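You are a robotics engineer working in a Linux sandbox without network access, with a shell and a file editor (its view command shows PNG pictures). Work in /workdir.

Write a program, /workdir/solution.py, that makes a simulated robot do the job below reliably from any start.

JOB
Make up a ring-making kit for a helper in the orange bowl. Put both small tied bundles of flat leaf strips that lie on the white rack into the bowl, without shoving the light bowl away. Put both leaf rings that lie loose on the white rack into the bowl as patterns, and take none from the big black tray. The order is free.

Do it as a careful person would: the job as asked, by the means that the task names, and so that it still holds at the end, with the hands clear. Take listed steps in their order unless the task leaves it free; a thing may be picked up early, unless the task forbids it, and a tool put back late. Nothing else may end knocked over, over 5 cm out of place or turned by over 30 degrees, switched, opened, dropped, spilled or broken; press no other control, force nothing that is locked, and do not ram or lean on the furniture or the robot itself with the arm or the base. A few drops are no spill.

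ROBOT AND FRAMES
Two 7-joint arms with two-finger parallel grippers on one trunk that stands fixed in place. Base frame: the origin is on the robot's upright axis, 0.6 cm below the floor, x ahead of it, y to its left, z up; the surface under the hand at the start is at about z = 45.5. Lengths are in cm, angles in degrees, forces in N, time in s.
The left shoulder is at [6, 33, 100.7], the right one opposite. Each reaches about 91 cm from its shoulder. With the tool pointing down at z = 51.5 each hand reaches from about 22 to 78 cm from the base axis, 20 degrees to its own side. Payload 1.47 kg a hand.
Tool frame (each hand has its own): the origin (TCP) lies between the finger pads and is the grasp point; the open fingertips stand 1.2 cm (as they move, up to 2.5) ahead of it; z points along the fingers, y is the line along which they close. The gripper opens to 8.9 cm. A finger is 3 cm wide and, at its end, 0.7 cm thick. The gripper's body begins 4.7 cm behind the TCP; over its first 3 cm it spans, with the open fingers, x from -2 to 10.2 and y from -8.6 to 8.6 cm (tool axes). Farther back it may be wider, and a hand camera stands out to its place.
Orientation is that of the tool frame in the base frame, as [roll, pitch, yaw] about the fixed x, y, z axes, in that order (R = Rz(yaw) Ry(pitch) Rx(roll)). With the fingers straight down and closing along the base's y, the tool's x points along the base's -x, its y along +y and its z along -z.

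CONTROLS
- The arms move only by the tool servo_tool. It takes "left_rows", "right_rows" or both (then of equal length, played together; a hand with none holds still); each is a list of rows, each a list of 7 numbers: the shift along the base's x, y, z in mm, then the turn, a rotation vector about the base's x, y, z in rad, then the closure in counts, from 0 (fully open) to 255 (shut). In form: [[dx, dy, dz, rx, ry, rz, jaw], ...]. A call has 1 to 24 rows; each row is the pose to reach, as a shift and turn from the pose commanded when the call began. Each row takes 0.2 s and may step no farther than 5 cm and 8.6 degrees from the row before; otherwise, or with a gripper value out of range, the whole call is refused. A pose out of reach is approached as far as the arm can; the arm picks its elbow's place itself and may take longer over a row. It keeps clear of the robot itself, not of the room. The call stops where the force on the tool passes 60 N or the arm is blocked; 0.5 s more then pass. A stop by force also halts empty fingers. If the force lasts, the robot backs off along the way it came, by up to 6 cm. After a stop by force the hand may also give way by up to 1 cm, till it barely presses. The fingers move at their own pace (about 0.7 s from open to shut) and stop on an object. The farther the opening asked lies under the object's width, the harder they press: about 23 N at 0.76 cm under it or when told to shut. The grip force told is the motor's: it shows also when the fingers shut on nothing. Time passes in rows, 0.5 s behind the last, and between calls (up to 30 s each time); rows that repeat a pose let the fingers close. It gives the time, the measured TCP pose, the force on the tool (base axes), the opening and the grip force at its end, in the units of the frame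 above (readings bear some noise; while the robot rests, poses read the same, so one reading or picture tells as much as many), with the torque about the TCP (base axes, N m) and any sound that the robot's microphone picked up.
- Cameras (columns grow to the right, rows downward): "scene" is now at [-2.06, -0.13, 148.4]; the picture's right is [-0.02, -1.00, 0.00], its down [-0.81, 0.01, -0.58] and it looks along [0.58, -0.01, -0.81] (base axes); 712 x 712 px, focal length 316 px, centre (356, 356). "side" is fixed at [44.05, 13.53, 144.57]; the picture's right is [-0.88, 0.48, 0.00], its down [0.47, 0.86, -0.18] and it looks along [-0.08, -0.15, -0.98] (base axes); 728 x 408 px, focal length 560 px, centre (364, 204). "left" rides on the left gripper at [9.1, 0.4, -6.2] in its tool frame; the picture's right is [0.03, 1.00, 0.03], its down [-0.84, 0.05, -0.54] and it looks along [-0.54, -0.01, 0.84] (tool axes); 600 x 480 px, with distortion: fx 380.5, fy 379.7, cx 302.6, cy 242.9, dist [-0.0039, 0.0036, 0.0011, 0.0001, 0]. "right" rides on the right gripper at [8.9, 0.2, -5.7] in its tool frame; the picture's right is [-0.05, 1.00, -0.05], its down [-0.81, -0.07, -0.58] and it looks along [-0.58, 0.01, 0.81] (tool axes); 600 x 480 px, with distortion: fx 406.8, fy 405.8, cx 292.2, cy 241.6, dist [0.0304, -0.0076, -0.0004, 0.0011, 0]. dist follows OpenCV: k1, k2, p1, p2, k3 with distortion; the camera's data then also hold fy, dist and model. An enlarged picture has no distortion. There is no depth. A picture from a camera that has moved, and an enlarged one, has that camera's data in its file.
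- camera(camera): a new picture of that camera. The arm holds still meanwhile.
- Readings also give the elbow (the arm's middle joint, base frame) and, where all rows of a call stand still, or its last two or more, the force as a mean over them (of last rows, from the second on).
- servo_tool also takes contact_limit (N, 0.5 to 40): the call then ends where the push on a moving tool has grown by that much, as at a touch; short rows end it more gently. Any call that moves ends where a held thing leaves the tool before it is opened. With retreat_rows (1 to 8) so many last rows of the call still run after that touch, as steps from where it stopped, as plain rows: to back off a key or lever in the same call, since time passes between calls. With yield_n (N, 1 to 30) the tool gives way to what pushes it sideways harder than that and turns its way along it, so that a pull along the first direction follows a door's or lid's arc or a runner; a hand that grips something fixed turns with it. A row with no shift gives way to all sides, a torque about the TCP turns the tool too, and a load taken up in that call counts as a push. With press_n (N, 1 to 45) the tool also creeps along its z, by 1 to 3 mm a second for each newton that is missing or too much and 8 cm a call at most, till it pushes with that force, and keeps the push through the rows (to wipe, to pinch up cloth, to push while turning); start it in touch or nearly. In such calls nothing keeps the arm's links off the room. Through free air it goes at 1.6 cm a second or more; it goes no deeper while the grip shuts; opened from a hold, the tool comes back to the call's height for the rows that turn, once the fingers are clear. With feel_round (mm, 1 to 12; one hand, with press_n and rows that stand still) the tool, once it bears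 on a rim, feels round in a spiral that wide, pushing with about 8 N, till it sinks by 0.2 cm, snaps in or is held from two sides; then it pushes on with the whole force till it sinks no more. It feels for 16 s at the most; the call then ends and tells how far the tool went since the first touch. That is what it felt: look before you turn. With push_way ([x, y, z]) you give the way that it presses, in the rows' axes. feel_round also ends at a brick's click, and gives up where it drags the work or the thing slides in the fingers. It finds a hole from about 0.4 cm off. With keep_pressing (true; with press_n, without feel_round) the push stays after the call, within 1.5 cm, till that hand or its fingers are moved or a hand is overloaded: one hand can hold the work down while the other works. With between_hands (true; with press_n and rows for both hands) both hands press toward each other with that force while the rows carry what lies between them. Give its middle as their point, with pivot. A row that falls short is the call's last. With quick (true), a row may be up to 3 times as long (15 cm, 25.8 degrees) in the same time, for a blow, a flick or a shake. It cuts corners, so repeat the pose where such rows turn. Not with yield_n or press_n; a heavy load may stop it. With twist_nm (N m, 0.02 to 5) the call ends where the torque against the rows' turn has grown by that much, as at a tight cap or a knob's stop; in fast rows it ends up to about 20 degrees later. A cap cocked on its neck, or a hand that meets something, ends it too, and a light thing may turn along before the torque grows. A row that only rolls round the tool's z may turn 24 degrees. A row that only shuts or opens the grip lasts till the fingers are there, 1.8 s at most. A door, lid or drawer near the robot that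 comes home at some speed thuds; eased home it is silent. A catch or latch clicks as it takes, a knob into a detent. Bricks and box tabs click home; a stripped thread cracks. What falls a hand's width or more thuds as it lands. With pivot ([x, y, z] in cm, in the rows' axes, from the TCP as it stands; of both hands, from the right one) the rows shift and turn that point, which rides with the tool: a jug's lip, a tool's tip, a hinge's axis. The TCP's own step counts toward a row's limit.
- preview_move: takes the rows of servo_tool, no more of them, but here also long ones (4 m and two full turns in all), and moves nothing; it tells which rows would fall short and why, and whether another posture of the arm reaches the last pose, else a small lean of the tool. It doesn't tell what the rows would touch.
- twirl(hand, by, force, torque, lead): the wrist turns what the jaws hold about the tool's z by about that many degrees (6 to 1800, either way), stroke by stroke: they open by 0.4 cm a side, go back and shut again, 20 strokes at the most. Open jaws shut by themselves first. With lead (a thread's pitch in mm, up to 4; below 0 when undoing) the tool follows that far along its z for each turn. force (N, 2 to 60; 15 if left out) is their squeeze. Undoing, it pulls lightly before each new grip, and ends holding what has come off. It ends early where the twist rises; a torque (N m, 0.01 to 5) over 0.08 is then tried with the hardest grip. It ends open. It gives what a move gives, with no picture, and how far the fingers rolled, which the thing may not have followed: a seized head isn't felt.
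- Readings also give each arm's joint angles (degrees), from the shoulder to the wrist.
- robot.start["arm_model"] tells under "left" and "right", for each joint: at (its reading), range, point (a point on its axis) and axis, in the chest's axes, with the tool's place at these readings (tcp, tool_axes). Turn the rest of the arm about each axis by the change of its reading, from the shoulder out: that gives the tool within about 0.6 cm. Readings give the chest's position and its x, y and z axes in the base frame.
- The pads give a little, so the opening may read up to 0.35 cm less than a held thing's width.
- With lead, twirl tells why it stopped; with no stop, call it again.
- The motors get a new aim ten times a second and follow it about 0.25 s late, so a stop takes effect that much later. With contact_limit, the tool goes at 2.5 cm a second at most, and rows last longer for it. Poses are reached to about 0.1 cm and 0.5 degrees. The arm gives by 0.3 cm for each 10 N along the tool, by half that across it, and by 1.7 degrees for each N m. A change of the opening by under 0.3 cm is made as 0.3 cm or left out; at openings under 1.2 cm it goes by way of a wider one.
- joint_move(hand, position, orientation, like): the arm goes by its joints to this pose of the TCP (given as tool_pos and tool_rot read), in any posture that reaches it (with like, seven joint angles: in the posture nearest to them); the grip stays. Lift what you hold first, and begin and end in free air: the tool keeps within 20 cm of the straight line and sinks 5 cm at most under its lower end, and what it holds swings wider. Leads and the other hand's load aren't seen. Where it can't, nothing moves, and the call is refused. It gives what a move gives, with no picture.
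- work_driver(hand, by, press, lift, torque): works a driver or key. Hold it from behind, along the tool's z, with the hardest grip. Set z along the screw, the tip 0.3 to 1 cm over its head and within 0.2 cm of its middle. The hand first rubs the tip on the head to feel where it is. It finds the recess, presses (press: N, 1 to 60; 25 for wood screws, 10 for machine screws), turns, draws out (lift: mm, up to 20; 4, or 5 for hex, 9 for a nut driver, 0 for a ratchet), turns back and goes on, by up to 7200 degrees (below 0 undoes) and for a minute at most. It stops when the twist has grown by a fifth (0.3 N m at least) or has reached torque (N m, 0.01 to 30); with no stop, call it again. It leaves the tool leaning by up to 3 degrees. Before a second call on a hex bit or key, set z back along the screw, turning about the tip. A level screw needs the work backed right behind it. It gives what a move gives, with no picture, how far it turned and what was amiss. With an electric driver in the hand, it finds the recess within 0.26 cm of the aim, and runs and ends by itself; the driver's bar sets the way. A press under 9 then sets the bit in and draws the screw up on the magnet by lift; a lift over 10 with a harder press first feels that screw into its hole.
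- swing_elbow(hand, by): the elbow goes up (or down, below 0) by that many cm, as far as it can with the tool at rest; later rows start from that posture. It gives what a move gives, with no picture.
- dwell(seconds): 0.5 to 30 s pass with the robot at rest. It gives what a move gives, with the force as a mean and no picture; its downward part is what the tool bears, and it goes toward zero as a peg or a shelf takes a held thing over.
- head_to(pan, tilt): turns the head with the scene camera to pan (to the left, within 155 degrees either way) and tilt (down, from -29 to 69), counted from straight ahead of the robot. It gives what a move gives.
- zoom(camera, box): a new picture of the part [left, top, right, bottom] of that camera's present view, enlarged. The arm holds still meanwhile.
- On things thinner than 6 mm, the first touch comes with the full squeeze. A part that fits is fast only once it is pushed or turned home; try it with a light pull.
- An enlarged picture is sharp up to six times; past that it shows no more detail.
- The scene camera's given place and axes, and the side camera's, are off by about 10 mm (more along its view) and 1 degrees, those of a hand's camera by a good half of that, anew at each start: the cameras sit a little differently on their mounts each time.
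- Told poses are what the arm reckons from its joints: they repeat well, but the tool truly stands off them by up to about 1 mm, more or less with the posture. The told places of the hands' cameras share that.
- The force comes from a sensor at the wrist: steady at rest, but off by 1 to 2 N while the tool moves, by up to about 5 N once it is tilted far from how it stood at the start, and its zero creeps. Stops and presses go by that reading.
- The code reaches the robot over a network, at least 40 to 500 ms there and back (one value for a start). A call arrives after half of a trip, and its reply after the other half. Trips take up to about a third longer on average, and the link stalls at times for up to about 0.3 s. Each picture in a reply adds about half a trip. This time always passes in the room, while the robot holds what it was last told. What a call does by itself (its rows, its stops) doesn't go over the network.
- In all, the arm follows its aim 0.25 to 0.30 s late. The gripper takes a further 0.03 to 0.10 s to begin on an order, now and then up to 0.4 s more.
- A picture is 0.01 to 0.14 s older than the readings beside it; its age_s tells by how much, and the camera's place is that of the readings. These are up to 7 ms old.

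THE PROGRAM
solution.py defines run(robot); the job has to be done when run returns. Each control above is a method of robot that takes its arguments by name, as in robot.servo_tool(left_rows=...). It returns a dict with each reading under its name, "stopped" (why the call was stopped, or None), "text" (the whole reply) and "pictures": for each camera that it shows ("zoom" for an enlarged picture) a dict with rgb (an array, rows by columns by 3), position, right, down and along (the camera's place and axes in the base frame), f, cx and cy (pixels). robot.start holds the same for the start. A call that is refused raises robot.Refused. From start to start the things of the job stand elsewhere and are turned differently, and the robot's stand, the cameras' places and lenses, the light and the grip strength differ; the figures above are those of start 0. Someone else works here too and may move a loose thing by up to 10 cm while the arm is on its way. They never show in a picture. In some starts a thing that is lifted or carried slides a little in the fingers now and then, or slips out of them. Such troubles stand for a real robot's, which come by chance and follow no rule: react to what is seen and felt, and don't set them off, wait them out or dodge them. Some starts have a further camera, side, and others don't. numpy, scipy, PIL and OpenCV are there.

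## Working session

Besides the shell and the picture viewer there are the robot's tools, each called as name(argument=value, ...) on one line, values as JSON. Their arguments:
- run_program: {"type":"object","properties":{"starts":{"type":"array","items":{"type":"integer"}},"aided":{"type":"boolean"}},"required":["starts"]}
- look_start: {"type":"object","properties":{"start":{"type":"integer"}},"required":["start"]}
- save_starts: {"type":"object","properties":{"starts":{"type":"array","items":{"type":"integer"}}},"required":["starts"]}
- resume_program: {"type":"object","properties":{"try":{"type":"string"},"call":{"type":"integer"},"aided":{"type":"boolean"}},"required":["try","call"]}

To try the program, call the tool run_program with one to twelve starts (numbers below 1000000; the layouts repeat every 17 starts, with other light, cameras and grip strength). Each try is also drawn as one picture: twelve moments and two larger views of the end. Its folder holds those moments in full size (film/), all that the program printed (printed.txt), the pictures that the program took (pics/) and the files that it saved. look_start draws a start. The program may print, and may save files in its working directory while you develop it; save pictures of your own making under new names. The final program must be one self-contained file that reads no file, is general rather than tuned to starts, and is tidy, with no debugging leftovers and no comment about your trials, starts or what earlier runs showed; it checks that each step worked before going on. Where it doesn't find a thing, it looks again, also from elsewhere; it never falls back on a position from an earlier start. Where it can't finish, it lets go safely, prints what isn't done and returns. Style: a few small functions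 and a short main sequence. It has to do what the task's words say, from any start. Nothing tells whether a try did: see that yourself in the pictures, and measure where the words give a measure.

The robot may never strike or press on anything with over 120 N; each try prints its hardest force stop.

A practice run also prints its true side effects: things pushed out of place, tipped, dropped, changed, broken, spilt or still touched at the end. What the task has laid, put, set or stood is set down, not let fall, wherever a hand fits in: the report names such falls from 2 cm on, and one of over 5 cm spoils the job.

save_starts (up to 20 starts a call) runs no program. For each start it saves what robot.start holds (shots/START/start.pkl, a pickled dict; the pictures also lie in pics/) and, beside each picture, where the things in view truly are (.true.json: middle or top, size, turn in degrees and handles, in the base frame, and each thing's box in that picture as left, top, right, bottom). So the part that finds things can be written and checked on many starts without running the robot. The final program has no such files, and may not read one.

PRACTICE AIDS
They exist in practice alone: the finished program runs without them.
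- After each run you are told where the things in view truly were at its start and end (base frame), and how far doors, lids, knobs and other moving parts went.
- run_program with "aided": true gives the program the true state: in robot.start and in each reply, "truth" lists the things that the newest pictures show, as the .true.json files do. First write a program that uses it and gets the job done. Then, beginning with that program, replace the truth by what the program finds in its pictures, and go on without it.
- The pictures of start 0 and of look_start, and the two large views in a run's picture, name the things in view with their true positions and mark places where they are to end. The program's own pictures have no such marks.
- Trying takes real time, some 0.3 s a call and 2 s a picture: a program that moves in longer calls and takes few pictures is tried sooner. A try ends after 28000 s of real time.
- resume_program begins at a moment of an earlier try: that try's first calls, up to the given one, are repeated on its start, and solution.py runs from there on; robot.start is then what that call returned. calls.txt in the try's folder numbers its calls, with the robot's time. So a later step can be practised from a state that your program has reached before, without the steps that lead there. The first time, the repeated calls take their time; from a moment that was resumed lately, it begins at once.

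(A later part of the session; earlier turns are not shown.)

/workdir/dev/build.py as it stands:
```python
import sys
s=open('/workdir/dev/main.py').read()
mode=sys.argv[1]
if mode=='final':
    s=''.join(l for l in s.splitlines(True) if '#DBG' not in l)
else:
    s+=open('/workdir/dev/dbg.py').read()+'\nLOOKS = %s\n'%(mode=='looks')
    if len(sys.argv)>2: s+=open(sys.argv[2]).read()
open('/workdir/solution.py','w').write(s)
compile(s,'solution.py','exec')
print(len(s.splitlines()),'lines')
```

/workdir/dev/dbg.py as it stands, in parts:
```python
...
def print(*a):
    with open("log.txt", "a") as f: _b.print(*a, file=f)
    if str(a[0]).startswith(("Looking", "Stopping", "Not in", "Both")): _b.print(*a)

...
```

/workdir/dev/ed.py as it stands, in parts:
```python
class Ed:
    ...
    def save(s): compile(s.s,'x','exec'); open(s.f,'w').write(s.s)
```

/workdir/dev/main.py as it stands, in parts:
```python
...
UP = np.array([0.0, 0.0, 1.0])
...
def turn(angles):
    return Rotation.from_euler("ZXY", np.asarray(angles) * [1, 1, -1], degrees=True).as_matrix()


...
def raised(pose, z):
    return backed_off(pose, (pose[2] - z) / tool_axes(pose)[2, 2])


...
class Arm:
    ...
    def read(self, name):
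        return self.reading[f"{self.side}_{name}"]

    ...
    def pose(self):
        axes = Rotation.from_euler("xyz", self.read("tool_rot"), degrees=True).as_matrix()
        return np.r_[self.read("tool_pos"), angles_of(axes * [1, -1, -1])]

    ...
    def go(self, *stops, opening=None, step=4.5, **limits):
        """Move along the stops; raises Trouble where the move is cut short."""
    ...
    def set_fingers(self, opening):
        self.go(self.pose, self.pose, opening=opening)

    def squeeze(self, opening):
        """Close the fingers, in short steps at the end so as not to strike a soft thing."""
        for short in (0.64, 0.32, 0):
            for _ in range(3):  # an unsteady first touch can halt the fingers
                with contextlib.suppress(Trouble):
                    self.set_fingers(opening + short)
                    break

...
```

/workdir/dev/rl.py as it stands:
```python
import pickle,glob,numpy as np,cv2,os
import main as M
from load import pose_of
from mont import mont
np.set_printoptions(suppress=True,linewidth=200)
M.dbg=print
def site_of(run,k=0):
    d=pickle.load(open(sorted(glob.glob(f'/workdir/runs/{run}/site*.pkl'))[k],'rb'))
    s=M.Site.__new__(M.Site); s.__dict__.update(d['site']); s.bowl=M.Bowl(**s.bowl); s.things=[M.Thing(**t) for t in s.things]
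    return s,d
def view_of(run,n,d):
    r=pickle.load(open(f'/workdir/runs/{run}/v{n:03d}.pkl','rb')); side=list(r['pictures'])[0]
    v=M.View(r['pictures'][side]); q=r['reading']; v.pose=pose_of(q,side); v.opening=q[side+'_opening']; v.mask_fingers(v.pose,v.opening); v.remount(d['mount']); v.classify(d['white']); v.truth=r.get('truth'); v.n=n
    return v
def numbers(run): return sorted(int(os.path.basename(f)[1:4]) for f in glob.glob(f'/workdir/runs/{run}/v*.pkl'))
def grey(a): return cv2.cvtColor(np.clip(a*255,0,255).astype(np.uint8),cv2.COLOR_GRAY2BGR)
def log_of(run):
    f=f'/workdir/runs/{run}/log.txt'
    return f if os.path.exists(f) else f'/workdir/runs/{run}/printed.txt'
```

run_program(starts=[5,8,114], aided=true)

```text
start 5: the program ran to its end; ended at 222 s after 142 calls; force stops 0; side effects: stray ring broken; picture: runs/056_start5/film.png
truly, at the start (base frame, cm): fresh strip bundle middle [36.6, -8.7, 39.2], turned -5.0 degrees; orange bowl middle [36.2, 13.0, 40.9], turned -80.0 degrees; fresh strip bundle middle [35.9, -0.5, 39.2], turned 176.0 degrees; leaf ring middle [48.3, -5.8, 39.5], turned -81.0 degrees; leaf ring middle [62.9, -6.0, 39.6], turned -92.0 degrees; leaf ring middle [45.1, -18.8, 44.5], turned 173.0 degrees; leaf ring middle [40.6, -23.6, 45.7], turned 5.0 degrees; leaf ring middle [48.4, -21.2, 43.0], turned 42.0 degrees; leaf ring middle [52.8, -29.4, 45.2], turned -6.0 degrees; leaf ring middle [52.6, -21.8, 43.0], turned -156.0 degrees; leaf ring middle [45.9, -29.3, 44.8], turned 169.0 degrees; leaf ring middle [51.7, -16.5, 42.5], turned 90.0 degrees; leaf ring middle [51.8, -25.8, 43.2], turned 121.0 degrees; leaf ring middle [40.7, -19.3, 43.6], turned 66.0 degrees; leaf ring middle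 [43.4, -21.3, 42.7], turned 22.0 degrees; leaf ring middle [39.2, -29.9, 46.5], turned -161.0 degrees
truly, at the end (base frame, cm): fresh strip bundle middle [36.8, -8.4, 39.2], turned -4.0 degrees; orange bowl middle [36.2, 13.0, 40.9], turned -80.0 degrees; fresh strip bundle middle [35.9, -0.1, 39.2], turned 178.0 degrees; leaf ring middle [48.2, -4.9, 39.5], turned 94.0 degrees; leaf ring middle [62.9, -6.0, 39.6], turned -92.0 degrees; leaf strip middle [51.9, 3.6, 38.4], turned 11.0 degrees; leaf strip middle [52.8, 4.9, 38.2], turned 2.0 degrees; leaf strip middle [53.7, 5.2, 38.7], turned 8.0 degrees; leaf strip middle [58.3, -7.1, 38.1], turned -19.0 degrees; rib offcut middle [58.1, -8.8, 38.1], turned 29.0 degrees; leaf ring middle [51.7, -16.5, 42.5], turned 90.0 degrees; leaf ring middle [46.0, -17.0, 41.6], turned -136.0 degrees; leaf strip middle [59.6, 2.5, 38.9], turned -32.0 degrees; leaf ring middle [42.0, -16.4, 41.8], turned -118.0 degrees; leaf ring middle [45.1, -18.8, 44.5], turned 173.0 degrees; leaf strip middle [59.5, 5.2, 38.7], turned -2.0 degrees
right [3.6, 3.5, 3.0]
0 36 1 (0, 0, 0) d1.1 -> Fz 0.2 3.0 grip 0.32 24.9 0.28 held [ 0.2 -1.7  1. ] 2 down 0.0 1
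0 36 -1 (0.25, 0, 0) d1.1 -> Fz 0.3 4.4 grip 0.28 24.8 0.1 held [0.2 1.4 0.7] 3 down 0.0 1
0 36 1 (-0.25, 0, 0) d1.1 -> Fz 0.6 0.9 grip 0.35 25.0 LOST 0.32 held [ 0.4 -1.5  1.2] 4 down 0.0 1
0 36 -1 (0, 0.25, 0) d1.1 -> STOP 0.6 Fz 0.8 0.4 grip 0.1 23.4 0.1 held [0.2 1.2 0.5] 1 down 0.0 1
0 36 -1 (0, -0.25, 0) d1.1 -> Fz 0.3 3.0 grip 0.32 25.2 0.28 held [0.2 0.9 0.9] 3 down 0.0 1
0 36 1 (0, 0, -0.3) d1.4 -> STOP 0.2 Fz 0.6 6.6 grip 0.32 25.0 0.32 held [-0.  -1.2  1. ] 8 down 0.0 1
0 36 1 (0, 0, 0.3) d0.8 -> Fz 0.0 0.4 grip 0.24 24.0 0.24 held [ 0.2 -1.6  0.8] 8 down 0.0 1
0 36 1 (0, 0, -0.5) d1.6 -> STOP 0.3 Fz 1.3 8.0 grip 0.32 24.9 0.32 held [-0.4 -1.1  1. ] 10 down 0.0 1
0 45 1 (0, 0, 0) d1.1 -> Fz 0.4 3.3 grip 0.28 25.1 0.24 held [-0.1 -1.   0.8] 0 down 0.0 1
0 45 -1 (0, 0, -0.2) d1.3 -> Fz 0.3 1.7 grip 0.53 26.5 0.45 held [0.3 1.1 1.1] 1 down 0.0 1
0 28 1 (0, 0, 0) d1.0 -> Fz -0.1 5.4 grip 0.24 24.4 0.24 held [-0.  -0.8  0.7] 15 down 0.0 1
0 28 -1 (0, 0, -0.2) d1.2 -> STOP 0.2 Fz 0.2 2.9 grip 0.35 25.3 0.35 held [0.4 1.6 0.9] 4 down 0.0 1
10 36 1 (0, 0, 0) d1.1 -> Fz -0.2 2.8 grip 0.28 25.7 0.1 held [ 0.  -1.1  0.4] 11 DOWNSTOP down 0.0 1
-10 36 1 (0, 0, 0) d1.1 -> Fz 0.8 6.0 grip 0.32 24.8 0.28 held [-0.1 -0.7  0.9] 17 down 0.0 0

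start 8: the program ran to its end; ended at 149 s after 102 calls; force stops 0; side effects: none; picture: runs/056_start8/film.png
truly, at the start (base frame, cm): fresh strip bundle middle [39.3, 0.5, 41.7], turned 180.0 degrees; orange bowl middle [37.9, 21.8, 43.4], turned -75.0 degrees; fresh strip bundle middle [40.9, 8.0, 41.7], turned 9.0 degrees; leaf ring middle [55.0, 0.8, 42.0], turned -97.0 degrees; leaf ring middle [68.9, 3.4, 42.0], turned -86.0 degrees; leaf ring middle [48.2, -17.0, 48.4], turned 11.0 degrees; leaf ring middle [47.5, -23.6, 49.1], turned -155.0 degrees; leaf ring middle [52.3, -11.7, 47.1], turned 179.0 degrees; leaf strip middle [59.8, 27.5, 48.7], turned -82.0 degrees; leaf strip middle [63.2, 25.8, 51.2], turned -114.0 degrees; leaf ring middle [54.3, -22.3, 47.5], turned 175.0 degrees; leaf ring middle [47.8, -12.6, 46.2], turned 72.0 degrees; leaf ring middle [50.7, -14.4, 45.2], turned 28.0 degrees; leaf ring middle [55.8, -13.7, 45.5], turned 48.0 degrees; leaf ring middle [46.0, -19.7, 46.2], turned -140.0 degrees; leaf ring middle [61.3, -21.5, 47.9], turned 0.0 degrees
truly, at the end (base frame, cm): fresh strip bundle middle [39.3, 0.5, 41.7], turned 180.0 degrees; orange bowl middle [37.9, 21.8, 43.4], turned -75.0 degrees; fresh strip bundle middle [40.9, 8.0, 41.7], turned 9.0 degrees; leaf ring middle [61.2, 10.1, 42.2], turned -135.0 degrees; leaf ring middle [72.4, 4.3, 42.0], turned -125.0 degrees; leaf strip middle [56.5, 12.2, 41.0], turned 22.0 degrees; leaf strip middle [57.5, 13.3, 40.7], turned 8.0 degrees; leaf strip middle [58.2, 13.9, 41.2], turned 15.0 degrees; leaf strip middle [64.6, 12.0, 41.6], turned -30.0 degrees; leaf strip middle [64.2, 14.4, 41.2], turned 4.0 degrees; leaf strip middle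 [65.7, 15.4, 41.7], turned 11.0 degrees; leaf strip middle [67.6, 13.5, 40.8], turned -2.0 degrees; leaf strip middle [67.9, 14.6, 42.0], turned 0.0 degrees; leaf strip middle [65.7, 2.1, 40.6], turned -31.0 degrees; rib offcut middle [63.7, -0.9, 40.6], turned 70.0 degrees; leaf strip middle [59.8, 27.5, 48.7], turned -82.0 degrees
left [3.7, 3.6, 3.0]
0 36 1 (0, 0, 0) d1.1 -> Fz 0.2 6.7 grip 0.15 17.8 0.11 held [ 0.1 -1.7  0.7] 2 DOWNSTOP down 0.0 0
0 36 -1 (0.25, 0, 0) d1.1 -> Fz 0.2 2.5 grip 0.44 20.2 0.44 held [0.2 1.7 1.3] 6 down 0.0 0
0 36 1 (-0.25, 0, 0) d1.1 -> Fz 0.1 6.2 grip 0.11 17.3 0.11 held [ 0.2 -1.6  0.7] 1 down 0.0 0
0 36 -1 (0, 0.25, 0) d1.1 -> Fz 0.0 0.8 grip 0.44 19.8 0.36 held [0.1 1.6 1.2] 9 down 0.0 0
0 36 -1 (0, -0.25, 0) d1.1 -> Fz -0.3 2.8 grip 0.36 20.0 0.36 held [0.3 1.7 1.2] 6 down 0.0 0
0 36 1 (0, 0, -0.3) d1.4 -> Fz 0.2 11.1 grip 0.15 18.0 0.11 held [-0.1 -1.7  0.8] 4 down 0.0 0
0 36 1 (0, 0, 0.3) d0.8 -> Fz 0.0 1.1 grip 0.36 19.4 0.32 held [ 0.1 -1.7  1. ] 6 down 0.0 0
0 36 1 (0, 0, -0.5) d1.6 -> STOP 0.3 Fz 5.3 7.4 grip 0.25 18.4 0.21 held [ 0.  -1.6  0.8] 3 down 0.0 0
0 45 1 (0, 0, 0) d1.2 -> Fz 0.2 0.9 grip 0.44 19.4 0.36 held [-0.2 -1.7  1.1] 7 down 0.0 0
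0 45 -1 (0, 0, -0.2) d1.4 -> Fz 0.5 11.3 grip 0.11 17.4 LOST 0.0 held [ 5.6 -7.2  0.3] 80 down 0.2 90

start 114: the program ran to its end; ended at 139 s after 92 calls; force stops 0; side effects: stray ring broken; picture: runs/056_start114/film.png
truly, at the start (base frame, cm): fresh strip bundle middle [38.5, -10.1, 45.7], turned 6.0 degrees; orange bowl middle [37.9, 13.0, 47.5], turned -91.0 degrees; fresh strip bundle middle [38.7, -0.2, 45.7], turned -12.0 degrees; leaf ring middle [52.6, -12.7, 46.1], turned -100.0 degrees; leaf ring middle [67.8, -11.0, 46.2], turned -91.0 degrees; leaf strip middle [64.9, 14.8, 55.7], turned -121.0 degrees; leaf strip middle [68.5, 21.7, 55.9], turned -85.0 degrees; leaf strip middle [68.3, 14.9, 56.0], turned -70.0 degrees; leaf strip middle [68.7, 25.0, 56.2], turned -112.0 degrees; leaf strip middle [68.3, 23.3, 55.7], turned -68.0 degrees; leaf strip middle [65.1, 27.5, 55.4], turned -87.0 degrees; leaf strip middle [74.1, 22.8, 57.2], turned -121.0 degrees; leaf strip middle [71.6, 16.6, 55.8], turned -104.0 degrees; leaf strip middle [74.7, 17.8, 57.1], turned -120.0 degrees; leaf strip middle [70.3, 25.9, 55.5], turned -28.0 degrees; leaf strip middle [70.5, 13.7, 55.3], turned -170.0 degrees
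truly, at the end (base frame, cm): fresh strip bundle middle [38.5, -10.1, 45.7], turned 6.0 degrees; orange bowl middle [37.9, 13.0, 47.5], turned -91.0 degrees; fresh strip bundle middle [38.7, -0.2, 45.7], turned -12.0 degrees; leaf ring middle [52.7, -5.5, 45.8], turned -6.0 degrees; leaf ring middle [67.8, -11.0, 46.2], turned -91.0 degrees; leaf ring middle [55.3, -22.8, 49.4], turned 88.0 degrees; rib offcut middle [61.0, -14.9, 44.5], turned -11.0 degrees; leaf ring middle [48.8, -23.2, 48.5], turned -138.0 degrees; leaf strip middle [62.9, -11.9, 44.5], turned -20.0 degrees; leaf ring middle [44.2, -22.5, 48.7], turned -121.0 degrees; leaf ring middle [47.7, -25.3, 51.7], turned 171.0 degrees; leaf strip middle [56.9, 1.8, 44.6], turned 1.0 degrees; leaf ring middle [51.8, -24.8, 46.4], turned -4.0 degrees; leaf ring middle [56.2, -25.4, 46.4], turned -5.0 degrees; leaf ring middle [51.4, -28.0, 50.0], turned 42.0 degrees; leaf strip middle [64.5, -1.0, 45.2], turned -32.0 degrees
right [4.1, 4.0, 3.4]
0 36 1 (0, 0, 0) d1.3 -> Fz -0.1 -0.1 grip 0.56 27.7 0.56 held [ 0.4 -1.8  1.4] 2 down 0.0 0
0 36 -1 (0.25, 0, 0) d1.3 -> Fz 1.5 -0.2 grip 0.65 27.8 0.59 held [0.2 1.6 1.4] 3 DOWNSTOP down 0.0 0
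0 36 1 (-0.25, 0, 0) d1.3 -> Fz -0.1 3.2 grip 0.43 26.3 0.4 held [ 0.3 -0.9  1.1] 5 down 0.0 1
0 36 -1 (0, 0.25, 0) d1.3 -> Fz -0.3 -0.2 grip 0.47 25.7 0.37 held [0.1 1.2 1.1] 2 DOWNSTOP down 0.0 1
0 36 -1 (0, -0.25, 0) d1.3 -> STOP 0.2 Fz 0.4 -0.1 grip 0.37 24.4 0.37 held [0.3 1.3 1.1] 2 down 0.0 1
0 36 1 (0, 0, -0.3) d1.6 -> STOP 0.2 Fz 1.4 1.3 grip 0.59 26.6 0.43 held [-0.1 -1.1  1.3] 2 down 0.0 1
0 36 1 (0, 0, 0.3) d1.0 -> Fz -0.1 -0.1 grip 0.31 25.2 0.31 held [-0.1 -1.1  1. ] 4 down 0.0 1
0 36 1 (0, 0, -0.5) d1.8 -> STOP 0.4 Fz 0.6 2.6 grip 0.47 26.5 0.47 held [ 0.1 -0.9  1.2] 2 down 0.0 1
0 45 1 (0, 0, 0) d1.4 -> STOP 0.5 Fz -0.4 0.1 grip 0.28 24.7 0.25 held [-0.4 -1.4  0.8] 9 DOWNSTOP down -0.3 90
```

```bash
cd /workdir; python3 - <<'E'
import glob,numpy as np
from PIL import Image
rows=[]
for r in ('5','8','114'):
    p=[f for f in sorted(glob.glob(f'runs/056_start{r}/pics/*.png')) if '/000' not in f and 'scene' not in f]
    rows.append(np.hstack([np.array(Image.open(p[i]).convert('RGB'))[230:,170:430] for i in range(6)]))
Image.fromarray(np.vstack(rows)).save('/tmp/s.png')
E
```

```text
(no output)
```

View /tmp/s.png

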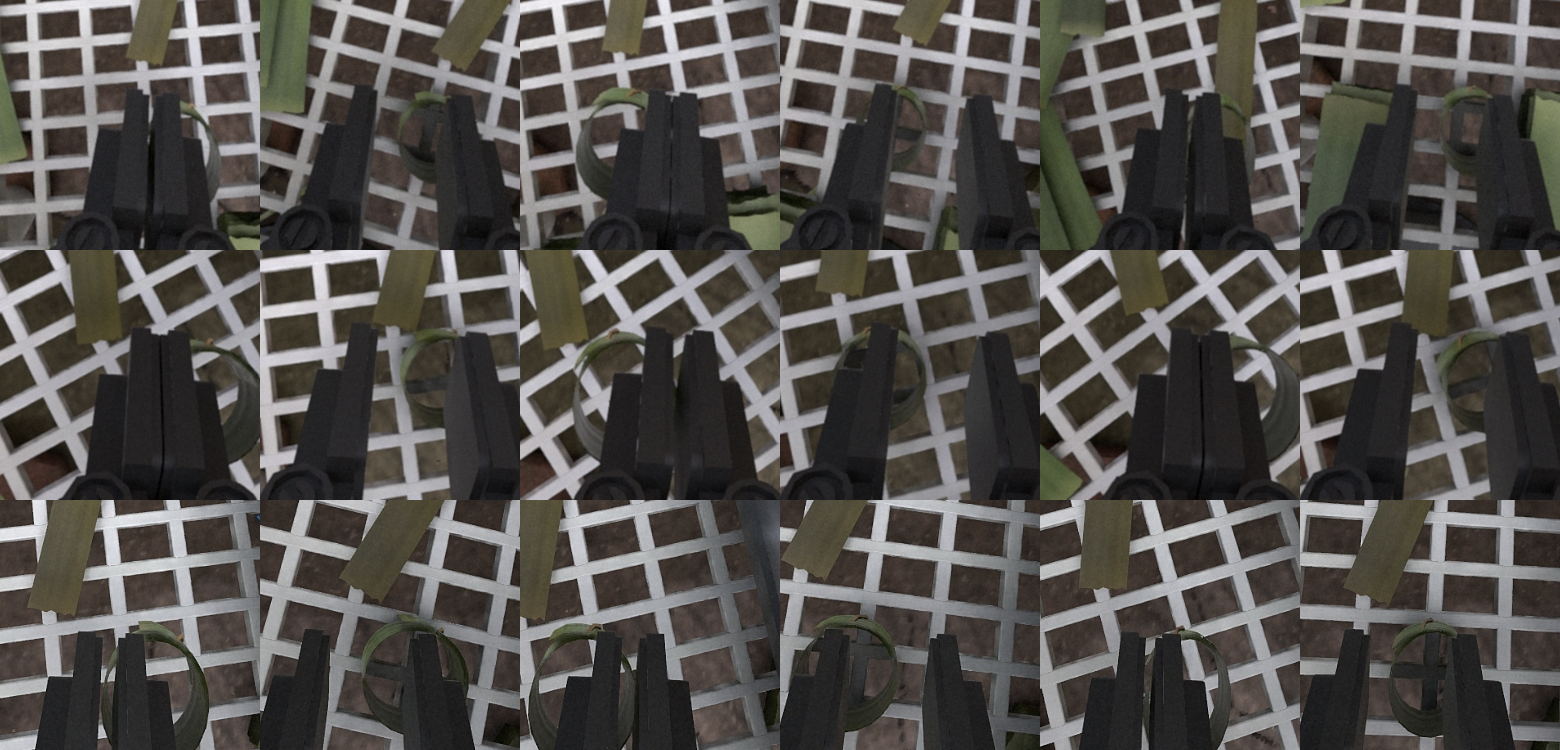

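```bash
cd /workdir; cat > dev/exp_turn.py <<'E'


def run(robot):
    arm = Arm(robot, "right")
    arm.asked_opening = W + 1.25
    base = arm.pose
    def ring():
        t = robot.camera(camera=arm.side)["truth"]
        return min((u for u in t if u["name"] == "leaf ring"), key=lambda u: np.linalg.norm(u["centre"] - arm.pose[:3]))
    c0 = np.array(ring()["centre"])
    for k in range(CYCLES):
        u = ring(); pose = base + np.r_[(u["centre"] - c0)[:2], 0, 0, 0, 0]
        arm.go(pose, pose)
        s = ["rel %3.0f" % ((pose[3] - 90 - u["yaw"]) % 360)]
        arm.squeeze(0.91 * W)
        def feel(): s.append("%.2f/%.1f" % (arm.read("opening"), arm.read("grip_force")))
        feel()
        up = raised(pose, pose[2] + 9); far = up + [-25, 0, 0, 20, 0, 0]
        try:
            if k >= FIRST:
                arm.go(up, step=1.5); feel()
                for _ in range(2):
                    arm.go(far, step=3); feel(); arm.go(up, step=3); feel()
            spin = turn([TURN, 0, 0]); goal = np.r_[c0 + spin @ (base[:3] - c0) + 0.15 * UP, base[3:] + [TURN, 0, 0]]
            arm.go(pose + [0, 0, 1, 0, 0, 0], goal + [0, 0, 1, 0, 0, 0], goal, step=1.5); feel()
        except Trouble as t:
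            feel(); s.append(str(t)[:18]); u = ring()
            if np.linalg.norm(u["centre"] - arm.pose[:3]) > 3.2:
                _b.print(*s, "LOST"); break
            arm.go(up); arm.go(base + [0, 0, .15, 0, 0, 0], step=1.5)
        arm.set_fingers(W + 1.25)
        _b.print(*s)

W, CYCLES, FIRST, TURN = 3.96, 16, 2, 20
E
python3 dev/build.py dbg dev/exp_turn.py
```

```text
1282 lines
```

resume_program(try="049_start114", call=47, aided=true)

```text
start 114: the program ran to its end; ended at 210 s after 84 calls; force stops 0; side effects: stray ring was dropped, not set down; leaf ring was let fall 7 cm into its place; picture: runs/057_start114/film.png
truly, at the start (base frame, cm): fresh strip bundle middle [38.5, -10.1, 45.7], turned 6.0 degrees; orange bowl middle [37.9, 13.0, 47.5], turned -91.0 degrees; fresh strip bundle middle [38.7, -0.2, 45.7], turned -12.0 degrees; leaf ring middle [52.6, -12.7, 46.1], turned -100.0 degrees; leaf ring middle [67.8, -11.0, 46.2], turned -91.0 degrees; leaf strip middle [64.9, 14.8, 55.7], turned -121.0 degrees; leaf strip middle [68.5, 21.7, 55.9], turned -85.0 degrees; leaf strip middle [68.3, 14.9, 56.0], turned -70.0 degrees; leaf strip middle [68.7, 25.0, 56.2], turned -112.0 degrees; leaf strip middle [68.3, 23.3, 55.7], turned -68.0 degrees; leaf strip middle [65.1, 27.5, 55.4], turned -87.0 degrees; leaf strip middle [74.1, 22.8, 57.2], turned -121.0 degrees; leaf strip middle [71.6, 16.6, 55.8], turned -104.0 degrees; leaf strip middle [74.7, 17.8, 57.1], turned -120.0 degrees; leaf strip middle [70.3, 25.9, 55.5], turned -28.0 degrees; leaf strip middle [70.5, 13.7, 55.3], turned -170.0 degrees
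truly, at the end (base frame, cm): fresh strip bundle middle [38.5, -10.1, 45.7], turned 6.0 degrees; orange bowl middle [37.9, 13.0, 47.5], turned -91.0 degrees; fresh strip bundle middle [38.7, -0.2, 45.7], turned -12.0 degrees; leaf ring middle [52.6, -12.7, 46.1], turned -100.0 degrees; leaf ring middle [45.3, -13.3, 46.1], turned -76.0 degrees; leaf ring middle [55.2, -22.5, 49.4], turned 89.0 degrees; leaf ring middle [48.8, -22.9, 48.5], turned -137.0 degrees; leaf ring middle [47.7, -25.0, 51.7], turned 172.0 degrees; leaf ring middle [44.2, -22.2, 48.8], turned -119.0 degrees; rib offcut middle [61.0, -14.9, 44.5], turned -11.0 degrees; leaf ring middle [51.8, -24.5, 46.4], turned -4.0 degrees; leaf ring middle [51.3, -27.8, 50.0], turned 41.0 degrees; leaf ring middle [42.6, -25.4, 50.8], turned 65.0 degrees; leaf ring middle [56.2, -25.0, 46.4], turned -5.0 degrees; leaf strip middle [63.1, -12.3, 44.5], turned -24.0 degrees; leaf ring middle [45.6, -27.8, 49.7], turned 21.0 degrees
rel  62 3.60/2.2 3.60/1.6 stopped in row 6 (
rel  64 3.63/1.2 3.60/0.9 stopped in row 6 (
rel  68 3.60/1.4 3.60/0.9 3.60/1.3 3.60/1.1 3.60/1.3 3.60/1.4 3.60/0.7
rel  48 3.69/3.1 3.63/2.4 3.63/2.2 3.63/1.9 3.60/1.2 3.60/1.4 3.63/2.4 stopped in row 11 
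rel  61 3.60/2.3 3.60/2.1 3.60/1.9 3.60/2.2 3.60/2.4 3.60/1.8 3.60/2.2
rel  43 3.69/3.0 3.69/3.2 3.63/2.7 3.63/1.6 3.63/1.6 3.63/1.8 3.69/3.0
rel  30 3.69/2.8 3.69/2.8 3.69/2.6 3.69/3.2 3.69/2.7 3.53/0.1 stopped in row 4 ( LOST
```

```bash
cd /workdir; ls runs | sed -n 30,100p | tr '\n' ' '; cat dev/ringgrips.py; python3 dev/ringgrips.py 01 02 037 2>&1 | cut -c1-120 | sort -t t -k3 -n | awk '{print}' | head -90
```

```text
014_start25 014_start27 014_start30 015_start25 016_start17 016_start18 016_start19 016_start20 016_start26 016_start28 016_start29 016_start31 016_start32 016_start33 017_start19 018_start19 019_start19 020_start19 021_start19 022_start18 022_start19 022_start26 022_start34 023_start19 023_start26 023_start34 023_start36 023_start37 023_start38 023_start39 023_start40 024_start102 024_start103 024_start104 024_start105 024_start106 024_start107 024_start108 024_start109 024_start110 024_start111 025_start106 026_start106 027_start106 028_start106 029_start106 030_start106 031_start106 032_start106 033_start106 034_start106 035_start106 036_start106 037_start106 037_start108 037_start110 037_start19 037_start26 037_start41 037_start42 037_start43 038_start41 039_start106 040_start41 043_start41 044_start44 044_start45 044_start46 044_start47 044_start48 044_start49 from rl import *; import re,sys
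for run in sorted(os.path.basename(r) for a in sys.argv[1:] for r in glob.glob(f'/workdir/runs/{a}*')):
    L=open(log_of(run)).read().split('\n'); sizes=[]; cur=None
    for i,l in enumerate(L):
        m=re.match(r'   ring \[(.*?)\] \[.*?\] \S+ \[(.*?)\]',l)
        if m: sizes.append((np.array(m[1].split(),float),float(m[2].split()[0])))
        m=re.match(r'close look #(\d+) (\w+) \[(.*?)\]',l)
        if m: cur=(i,int(m[1]),m[2],np.array(m[3].split(),float))
        if l.startswith('lifted') and cur[2]=='ring':
            j,n,_,c=cur
            r=pickle.load(open(f'/workdir/runs/{run}/v{n:03d}.pkl','rb'))
            u=min((t for t in r['truth'] if t['name']=='leaf ring'),key=lambda t:np.linalg.norm(t['centre']-c))
            w=min(sizes[::-1],key=lambda s:round(np.linalg.norm(s[0]-c)))[1]
            g=np.array(re.search(r'\[(.*?)\]',L[j+1])[1].split(),float)
            fs=[]
            for k in L[j+2:]:
                if k.startswith(('lowered','Looking')): break
                q=re.search(r'open (\S+) (\S+)',k)
                if q and k.startswith('  #'): fs.append(float(q[2])); op=float(q[1])
            print(run[4:],'true',u['size'][:2],'est',w,'open',op,'rel %3d'%((g[3]+90-u['yaw'])%180),'roll %d'%g[4],'L' if 'left the tool' in L[j+2] else '-','F first %.1f min %.1f mean %.1f'%(fs[0],min(fs),np.mean(fs[1:])))
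      ~~~^^^^^^^^^^^^^^^^^^^^^^^^^^^^^^^^^^^^^^^^^^^^^^^^^^^^^^^^
    w=min(sizes[::-1],key=lambda s:round(np.linalg.norm(s[0]-c)))[1]
  File "/workdir/dev/ringgrips.py", line 13, in <module>
Traceback (most recent call last):
ValueError: min() iterable argument is empty
```

```bash
cd /workdir; cat > dev/rg2.py <<'E'
from rl import *; import re,sys
for run in sorted(os.path.basename(r) for a in sys.argv[1:] for r in glob.glob(f'/workdir/runs/{a}*')):
    L=open(log_of(run)).read().split('\n'); out=[]
    for i,l in enumerate(L):
        m=re.match(r'close look #(\d+) ring',l)
        if m and not any(k.startswith('close look') for k in L[i+1:i+4]):
            fs=[]
            for k in L[i+2:]:
                if k.startswith(('lowered','Looking','in bowl','close')): break
                q=re.search(r'open (\S+) (\S+)',k)
                if q and k.startswith('  #'): fs.append((float(q[1]),float(q[2]),'left the' in k))
            o=min(f[0] for f in fs) if fs else 0; g=[f for f in fs if f[0]<o+.25]
            out.append('%.2f:'%o+','.join('%.1f%s'%(f[1],'L'*f[2]) for f in g))
    print(run,' | '.join(out))
E
cd dev; python3 rg2.py 011 012 013 014 015 016 022 023 037 048 2>&1 | cut -c1-150; grep -h "GRIP\|SQUEEZE" main_v1.py main_v2.py main_v3.py main_v4.py main_v5.py | head
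```

```text
011_start0 3.55:5.4,4.8,5.5,5.5 | 3.52:3.9,4.1,4.3,4.2
012_start0 3.60:5.0,5.2,5.5,5.8 | 3.52:3.9,3.9,4.2,4.4
013_start24 3.28:7.3,7.6,7.6,7.5 | 3.20:7.1,5.9,6.3,6.3
013_start25 3.09:4.4,4.5,3.8,4.6 | 2.97:3.4,3.0,1.6,2.1
013_start27 3.31:6.5,6.9,7.5,7.0 | 3.24:5.4,5.2,5.1,5.1
014_start21 3.12:4.9,5.1,5.1,5.5 | 3.08:4.2,4.5,3.6,4.0
014_start22 3.00:5.4,5.3,4.1,5.3 | 3.00:5.6,5.6,5.4,5.7
014_start23 3.07:3.2,4.0,3.7,4.2 | 3.07:3.0,3.2,2.4,3.3
014_start25 3.00:2.9,2.7,2.7,2.0 | 3.00:3.0,3.0,3.4,2.9
014_start27 3.24:5.9,5.0,5.2,6.0 | 3.31:9.6,9.6,9.3,9.7,8.9,9.4
014_start30 3.40:2.1,2.3,2.2,2.3 | 3.47:4.3,4.1,4.8,4.3
015_start25 
016_start17 3.43:10.3,8.0,6.5,7.0,6.6 | 3.43:6.6,6.2,6.0,6.7,5.9
016_start18 3.40:8.7,8.5,9.0,8.7,8.5 | 3.40:8.9,8.8,8.7,9.2,8.8
016_start19 3.20:3.1L,0.9 | 3.38:0.2L | 3.20:2.4L,1.4,1.5,1.3,1.5 | 0.00:22.4,22.1,22.6 | 0.00:22.7,22.5,22.2 | 3.13:1.8,1.5,1.6,1.7,2.3
016_start20 3.36:4.2,4.9,4.3,4.1,4.4 | 3.20:2.4,2.6,2.3,2.4,2.5
016_start26 3.33:5.9,6.1,4.7,4.8,4.6 | 3.37:5.9,6.6,6.4,6.7,6.2,5.2
016_start28 3.19:9.4,9.5,7.1,6.8,6.9 | 3.19:8.9,9.1,8.5,7.8,8.3
016_start29 3.40:10.2,9.5,9.8,9.8,9.9 | 3.36:8.5,9.0,9.6,8.7,9.3
016_start31 3.20:5.2,5.1,4.8,5.1,5.2 | 3.23:6.1,5.4,5.3,5.3,5.6
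016_start32 3.36:8.1,8.2,9.0,8.7,8.4 | 3.40:6.9,6.8,7.2,7.5,7.2
016_start33 3.29:8.4,8.7,8.8,8.7,8.8 | 3.18:4.8,5.4,5.1,5.5,5.7
022_start18 3.72:2.0,1.7,2.0,2.3,1.6 | 3.72:2.9,2.7,2.8,3.0,2.4
022_start19 3.64:0.9L,0.5,0.6,0.4,1.1,1.1,0.7,1.0,0.9 | 3.53:1.4,1.4,1.4,0.4,0.3 | 3.49:1.5,1.2,1.1,1.3,1.3
022_start26 3.48:2.6,2.4,2.1,1.5,1.7 | 3.63:2.6,3.3,3.3,3.1,2.5,2.6
022_start34 3.83:5.3,4.7,6.1,5.8,4.7 | 3.77:3.7,3.1,3.5,3.8,3.7
023_start19 3.56:1.4,0.7,1.3,1.1,1.3 | 3.64:1.0L,1.0,0.8,1.3,0.3,0.7
023_start26 3.59:3.3,2.7,1.8,2.4,2.4 | 3.55:2.4,2.6,3.0,2.9,2.7,2.6
023_start34 3.83:5.5,5.1,5.4,5.1,4.9 | 3.77:3.3,3.8,3.3,3.0,3.5
023_start36 3.63:3.0,2.6,2.9,2.4,2.7 | 3.59:2.6,2.3,3.3,1.9,2.3
023_start37 3.71:2.9,2.7,2.1,2.5,2.0 | 3.55:2.0,0.8,1.4,1.2,1.3
023_start38 3.36:1.4,1.8,1.7,1.7,2.0 | 3.36:1.2,1.3,1.2,1.1,1.3
023_start39 3.11:3.5L,2.0,2.4,2.1,2.0,1.7 | 3.04:2.9,3.1,2.2,2.6,2.9
023_start40 3.29:1.7,2.1,2.4,2.1,1.5 | 3.18:1.5,2.0,1.9,1.1,1.8
037_start106 3.25:3.8,3.0,3.4,3.5,3.5 | 3.31:2.1,2.8,2.3,2.0,2.0
037_start108 3.31:0.4,0.9,0.6,0.4,0.2 | 3.20:1.5,1.1,1.5,1.7,1.1
037_start110 3.32:0.8L,0.6,0.4,0.4,0.5 | 3.29:1.8,1.2,1.1,1.5,1.1
037_start19 3.67:0.9L,1.4,1.6,1.1,1.3 | 3.53:1.7,1.5,1.0,1.4,0.6
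037_start26 3.63:2.5,3.1,2.3,2.6,2.7 | 3.63:2.8,3.1,2.6,2.6,2.6,2.9
037_start41 3.64:3.8,3.7,3.8,3.6,3.9 | 3.38:18.7,0.0L,0.0,0.0,0.0 | 3.49:0.0,0.1 | 0.00:19.6,18.9,19.0 | 3.49:0.1,0.0 | 3.49:0.0,0.0
037_start42 3.31:2.5,2.0,2.4,2.4,2.4 | 3.31:2.7,3.3,3.0,3.2,2.8
037_start43 3.55:3.6L,2.5,1.7,1.6,1.3 | 3.67:2.3L,1.2,1.4,0.8,1.7
048_start47 3.80:0.5,0.8L,1.3,1.1,1.3,1.1,0.9 | 3.80:0.0,0.0L,0.4,0.6,0.7,0.1,0.0
048_start49 3.80:0.6,4.2L,2.0,2.7,2.2,2.0,2.6 | 3.83:1.5L,2.2,1.6,2.1,1.5,1.6
GRIP = {"ring": 0.8, "bundle": 0.5}  # the opening to ask for, as a share of the width; rings are soft
        arm.set_fingers(seen.size[1] * GRIP[thing.kind])
GRIP = {"ring": 0.8, "bundle": 0.5}  # the opening to ask for, as a share of the width; rings are soft
        arm.set_fingers(seen.size[1] * GRIP[thing.kind])
GRIPS, PRESS = {"ring": (0.89, 0.85), "bundle": (0.5,)}, {"ring": 2, "bundle": 5}
    for share in GRIPS[thing.kind]:
GRIPS, PRESS = {"ring": (0.89, 0.85), "bundle": (0.5,)}, {"ring": 2, "bundle": 5}
    for share in GRIPS[thing.kind]:
```

```bash
cd /workdir; for r in 017_start19 018_start19 019_start19 020_start19 021_start19 02[6-9]_start106 03[0-6]_start106 038_start41 039_start106 040_start41; do for d in runs/$r; do echo "== $d"; awk '/^def run/{buf=""} {buf=buf"\n"$0} END{print buf}' $d/solution.py | grep -v '^$' | grep -E "for |set_fingers|jaw_rows|=.*,.*=|SHARE" | tail -4 | cut -c1-130; head -c 520 $d/printed.txt | tr '\n' ';'; echo; done; done
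```

```text
== runs/017_start19
    print([t for t in robot.camera(camera="right")["truth"] if t["name"]=="leaf ring" and t["centre"][0]>66 and t["centre"][1]>-12
    print([t for t in robot.camera(camera="right")["truth"] if t["name"]=="leaf ring" and t["centre"][0]>66 and t["centre"][1]>-12
3.16 3.2 2.8 stopped in row 2 (right hand): the held thing left the tool; the commanded pose is now the measured one;clock: 56.8;left_tool_pos: [41.98, 44.98, 85.04];left_tool_rot: [-179.9, 0.1, -99.9];left_wrist_force: [0.0, 0.1, -0.1];left_mean force: [0.1, 0.1, -0.07];left_moment: [-0.01, -0.02, 0.01];left_opening: 8.89;left_grip_force: 0.1;left_joint angles: [-23.3, -6.5, 4.9, 145.3, 0.8, 41.0, -119.0];left_elbow: [7.89, 33.3, 130.4];right_tool_pos: [67.52, -8.94, 47.39];right_tool_rot: [173.9, -17.8, 36.0];rig
== runs/018_start19
    for o in np.arange(4.3, 2.2, -0.1):
4.3:4.28/0.1 4.2:4.21/0.1 4.1:4.07/0.0 4.0:4.00/0.8 3.9:3.89/0.1! 3.8:3.82/0.4 3.7:3.71/0.6 3.6:3.56/1.5 3.5:3.53/1.8 3.4:3.24/3.0 3.3:3.60/1.1! 3.2:3.53/0.0! 3.1:3.20/6.1! 3.0:3.13/3.8! 2.9:2.77/4.3 2.8:2.74/5.5 2.7:2.81/4.0! 2.6:2.74/3.1! 2.5:2.41/21.9! 2.4:2.66/7.4! 2.3:2.52/5.4!;
== runs/019_start19
    def close(o, n=2, dz=0):
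        r = robot.servo_tool(**{side+"_rows":[[0,0,dz*(k+1)/n,0,0,0,255*(1-o/8.89)] for k in range(n)]})
    for o in (3.6,3.6,3.6): close(o)
3.60:3.64/1.2 3.60:3.64/0.5 3.60:3.64/0.7 3.60:3.64/0.8 3.60:3.64/0.5 3.60:3.64/1.0;
== runs/020_start19
    def close(o, n=2, dz=0):
        r = robot.servo_tool(**{side+"_rows":[[0,0,dz*(k+1)/n,0,0,0,255*(1-o/8.89)] for k in range(n)]})
    for o in (3.36,3.36,3.36): close(o)
3.36:3.49/1.4 stopped in row 2 (right hand): the held thing left the tool; the comma 3.36:3.49/1.2 3.36:3.49/1.1 3.36:3.49/1.4 3.36:3.49/1.0 3.36:3.49/1.7;
== runs/021_start19
    def close(o, n=2, dz=0):
        r = robot.servo_tool(**{side+"_rows":[[0,0,dz*(k+1)/n,0,0,0,255*(1-o/8.89)] for k in range(n)]})
    for o in (4.2,3.85,3.85,3.85,3.5,3.5,3.5,3.15,3.15,3.15): close(o)
4.20:4.21/0.0 3.85:3.74/1.9 3.85:3.74/1.2 3.85:3.74/0.7 3.50:3.74/0.1! 3.50:3.53/1.4 3.50:3.53/1.5 3.15:3.28/3.8! 3.15:3.20/1.8 3.15:3.20/1.9;
== runs/026_start106
    print({k: s[k] for k in s if k.startswith("right_") and k.split("_")[1] in ("opening", "grip", "tool", "wrist")}, s.get("stopp
{'right_tool_pos': [40.02, 9.36, 57.21], 'right_tool_rot': [173.7, -17.7, 126.9], 'right_wrist_force': [0.3, 0.4, 0.6], 'right_opening': 4.41, 'right_grip_force': 0.2} None;
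== runs/027_start106
    print({k: s[k] for k in s if k.startswith("right_") and k.split("_")[1] in ("opening", "grip", "tool", "wrist")}, s.get("stopp
{'right_tool_pos': [54.64, -9.52, 51.49], 'right_tool_rot': [179.9, -0.5, 105.1], 'right_wrist_force': [0.4, 0.9, 0.5], 'right_opening': 3.28, 'right_grip_force': 0.1} None;
== runs/028_start106
    print({k: s[k] for k in s if k.startswith("right_") and k.split("_")[1] in ("opening", "grip", "tool", "wrist")}, s.get("stopp
{'right_tool_pos': [54.63, -9.42, 43.25], 'right_tool_rot': [179.9, -0.5, 105.1], 'right_wrist_force': [0.1, 0.1, -0.1], 'right_opening': 3.28, 'right_grip_force': 0.1} None;
== runs/029_start106
    print({k: s[k] for k in s if k.startswith("right_") and k.split("_")[1] in ("opening", "grip", "tool", "wrist")}, s.get("stopp
{'right_tool_pos': [54.6, -9.44, 43.17], 'right_tool_rot': [179.9, -0.5, 105.1], 'right_wrist_force': [0.1, 0.4, -0.2], 'right_opening': 4.87, 'right_grip_force': 0.2} None;
== runs/030_start106
        arm.set_fingers(4.9)
def jaw_rows(openings):
    return [[0, 0, 0, 0, 0, 0, 255 * (1 - o / FULL_OPENING)] for o in openings]
    r = robot.servo_tool(right_rows=jaw_rows([4.22, 3.9, 3.58, 3.26, 3.26]))
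L1.3 3.28 0.5/1.4; -0.7 3.28 1.1/0.6; -0.6 3.28 0.4/0.3; -1.4 3.31 0.7/0.9; L0.1 3.31 0.7/0.8; -1.0 3.28 1.0/1.3; -1.1 3.28 1.2/1.2; -1.1 3.25 1.7/1.8; -1.7 3.25 1.8/2.0; L0.7 3.28 0.7/1.5; -1.1 3.28 0.4/0.5; -0.5 3.28 0.7/0.6; -0.1 3.28 0.8/0.6; -1.0 3.28 0.9/0.6; -0.1 3.25 0.1/0.1; -0.3 3.28 0.5/0.7; -0.5 3.28 0.3/1.2; -1.1 3.28 0.5/0.8; -1.7 3.25 1.5/1.4; L1.2 3.28 1.2/0.8; -2.1 3.25 2.0/1.9; L1.8 3.31 0.8/1.1; -3.0 3.25 2.5/2.3; -2.7 3.25 2.2/2.2;
== runs/031_start106
        arm.set_fingers(4.9)
def jaw_rows(openings):
    return [[0, 0, 0, 0, 0, 0, 255 * (1 - o / FULL_OPENING)] for o in openings]
    r = robot.servo_tool(right_rows=jaw_rows([3.26, 3.26]))
L3.7 3.28 1.8/1.2; -1.1 3.19 1.3/1.5; -1.2 3.31 0.5/0.9; L0.0 3.31 0.3/1.0; -0.6 3.28 0.8/1.6; -1.6 3.25 1.7/1.6; -1.4 3.25 1.8/1.5; -0.9 3.31 1.6/1.7; L0.9 3.31 0.4/0.4; -1.3 3.28 0.9/1.0; -1.2 3.28 0.5/0.6; L0.0 3.25 0.8/1.3; -0.7 3.31 0.0/0.9; -0.7 3.28 0.3/0.1; -0.0 3.28 0.1/0.2; -0.1 3.28 0.1/0.0; -0.6 3.28 0.8/0.3; -0.2 3.31 0.4/0.7; L0.7 3.31 0.6/0.5; -1.8 3.25 2.0/1.4; -2.0 3.28 2.0/1.9; -1.4 3.31 1.5/1.5; L0.8 3.31 0.8/0.6; -1.8 3.28 1.9/1.4;
== runs/032_start106
    for call in CALLS:
        r = robot.servo_tool(right_rows=jaw_rows(call)) if call else robot.dwell(seconds=0.5)
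[3.26, 3.26] 2.0s 3.25 0.0 [0.0, 0.4, 0.0] stopped in row 2 (right hand): the held thing left the tool;;[3.26, 3.26] 1.0s 3.28 0.4 [0.1, 0.1, -0.1] ;None 1.0s 3.28 0.1 [0.0, 0.2, -0.1] ;None 1.1s 3.28 0.8 [-0.2, 0.2, -0.2] ;
== runs/033_start106
    for call in CALLS:
        r = robot.servo_tool(right_rows=jaw_rows(call)) if call else robot.dwell(seconds=0.5)
[3.9, 3.9] 1.2s 3.89 0.0 [0.0, 0.3, 0.0] ;[3.58, 3.58] 0.9s 3.6 0.6 [0.0, 0.3, 0.0] ;None 1.1s 3.6 0.0 [0.0, 0.3, 0.0] ;[3.26, 3.26] 1.4s 3.31 0.7 [0.0, 0.4, -0.1] stopped in row 2 (right hand): the held thing left the tool;;None 1.0s 3.31 0.6 [0.1, 0.3, 0.0] ;None 1.1s 3.31 0.9 [-0.1, 0.2, -0.1] ;
== runs/034_start106
        return [t for t in r["truth"] if t["name"] == "leaf ring" and abs(t["centre"][0] - 54.6) + abs(t["centre"][1] + 9.1) < 2]
    r = robot.servo_tool(right_rows=jaw_rows([3.26, 3.26])); print(r["text"][:700], list(r))
    robot.servo_tool(right_rows=jaw_rows([4.9, 4.9])); robot.dwell(seconds=2)
    cv2.imwrite("three.png", cv2.resize(np.hstack(ims), None, fx=1.6, fy=1.6)[..., ::-1])
[{'name': 'leaf ring', 'centre': [54.6, -9.1, 41.6], 'size': [3.8, 3.6, 3.1], 'yaw': -106.0, 'tilt': 3, 'foot_top_z': [40.0, 43.3]}];clock: 118.3;left_tool_pos: [42.01, 45.03, 85.02];left_tool_rot: [180.0, 0.1, -100.1];left_wrist_force: [0.0, 0.0, 0.2];left_mean force: [0.03, -0.01, 0.16];left_moment: [0.0, 0.0, 0.0];left_opening: 8.87;left_grip_force: 0.1;left_joint angles: [-18.2, -6.3, -0.2, 145.3, -0.1, 41.0, -118.4];left_elbow: [7.9, 33.6, 130.4];right_tool_pos: [54.61, -9.42, 43.24];right_tool_rot: [179.9, -0
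== runs/035_start106
    for k in range(CYCLES):
        for o in STEPS:
            r = robot.servo_tool(right_rows=jaw_rows([o, o]))
        robot.servo_tool(right_rows=jaw_rows([4.9, 4.9]))
0.0/0.1/1.8/L2.5 3.25; 0.0/0.0/0.1/L0.1 3.13; 0.2/0.0/0.0/L0.1 3.31; 0.1/0.0/0.0/0.8 3.16; 0.0/0.1/0.1/0.9 3.07; 0.1/0.0/0.0/0.2 3.13; 0.0/0.1/0.1/0.4 3.13; 0.0/0.0/0.2/0.7 3.16; 0.1/0.1/0.0/0.6 3.19; 0.0/0.1/0.0/0.3 3.13; 0.0/0.0/0.1/0.2 3.13; 0.1/0.0/0.2/1.0 3.16; 0.1/0.1/0.0/1.3 3.16; 0.0/0.0/0.1/0.5 3.13; 0.1/0.2/0.0/1.1 3.13; 0.1/0.0/0.1/L0.1 3.31; 0.0/0.0/0.0/1.1 3.16; 0.1/0.0/0.1/1.2 3.07; 0.1/0.2/0.0/0.5 3.13; 0.1/0.0/0.1/0.7 3.16;
== runs/036_start106
            try: arm.set_fingers(o)
            for _ in range(2):
        arm.set_fingers(W + 1.25)
SIDE, W, SHARE, CYCLES, TURN = "right", 3.66, 0.925, 14, -100
1.8 1.4 1.5 o3.39 1.0 1.1 1.9 dz-0.1 LOST; 0.1 0.0 0.0 o3.45 0.3 0.3 0.1 dz-1.7; L 0.0 0.7 0.8 o3.39 1.1 0.4 0.2 dz-0.0; L 0.1 0.6 0.3 o3.39 0.6 0.4 0.5 dz0.1; 1.6 1.8 1.7 o3.28 1.8 1.6 1.7 dz-0.1 LOST; 0.8 1.6 0.9 o3.39 1.0 0.5 1.1 dz0.1; 0.8 0.3 1.0 o3.39 0.8 0.3 0.4 dz-0.0; 0.0 0.1 0.1 o3.39 0.2 0.2 0.4 dz-1.7; 0.9 0.5 0.4 o3.45 0.8 0.1 0.1 dz0.1; 1.3 1.9 1.4 o3.36 1.3 1.6 1.5 dz-0.0 LOST; L 1.1 1.0 0.8 o3.48 0.7 0.6 0.0 dz-0.0; 0.6 1.1 1.5 o3.45 1.6 1.0 1.5 dz-0.0; 2.1 1.7 1.9 o3.36 1.8 1.1 1.5 dz-0.0 LOST; 1.0
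== runs/038_start41
    for _ in range(4): show(robot.dwell(seconds=0.5))
161.4 3.38 18.6 [-0.1, -0.1, 1.3] ;162.8 4.46 0.0 [0.2, -0.5, 0.1] ;164.2 3.6 1.7 [0.3, -0.5, 0.2] ;165.7 3.6 2.1 [0.3, -0.5, 0.3] ;167.1 3.6 2.2 [0.2, -0.5, 0.2] ;169.3 3.6 1.6 [0.2, -0.2, 0.0] ;
== runs/039_start106
    for k in range(5):
        r = robot.servo_tool(right_rows=[[0, 0, 0.6 * (-1) ** k, 0, 0, 0, jaw(3.26)]]); t = r["clock"]
        for _ in range(12):
        robot.servo_tool(right_rows=2 * [[0, 0, 0, 0, 0, 0, jaw(4.9)]]); robot.dwell(seconds=20)
False False;L 3.36/3.3 dt 0.0;- 3.31/2.8 dt 0.0;- 3.28/2.7 dt 0.0;- 3.31/2.0 dt 0.0;- 3.25/1.9 dt 0.0;
== runs/040_start41
    for k in range(6):
        for o in ([] if k == 0 else [4.18, 3.86]) + [3.54, 0, 0, 0, 5.1]:
3.71/2.3L 3.64/1.9 3.60/1.4 3.60/1.4 5.08/0.1;4.21/0.0 3.89/0.0 3.60/2.5 3.60/2.1 3.60/1.9 3.60/2.4 5.04/0.0;4.18/0.1 3.85/0.0 3.60/2.2 3.60/2.5 3.60/2.2 3.60/2.1 5.08/0.1;4.18/0.1 3.89/0.1 3.60/2.5 3.60/1.8 3.60/2.0 3.60/2.2 5.08/0.1;4.18/0.2 3.85/0.0 3.56/2.4 3.56/1.7 3.56/2.2 3.56/2.3 5.11/0.0;4.10/0.0 3.85/0.6 3.56/2.3 3.56/2.3 3.56/1.9 3.56/2.5 5.11/0.1;
```

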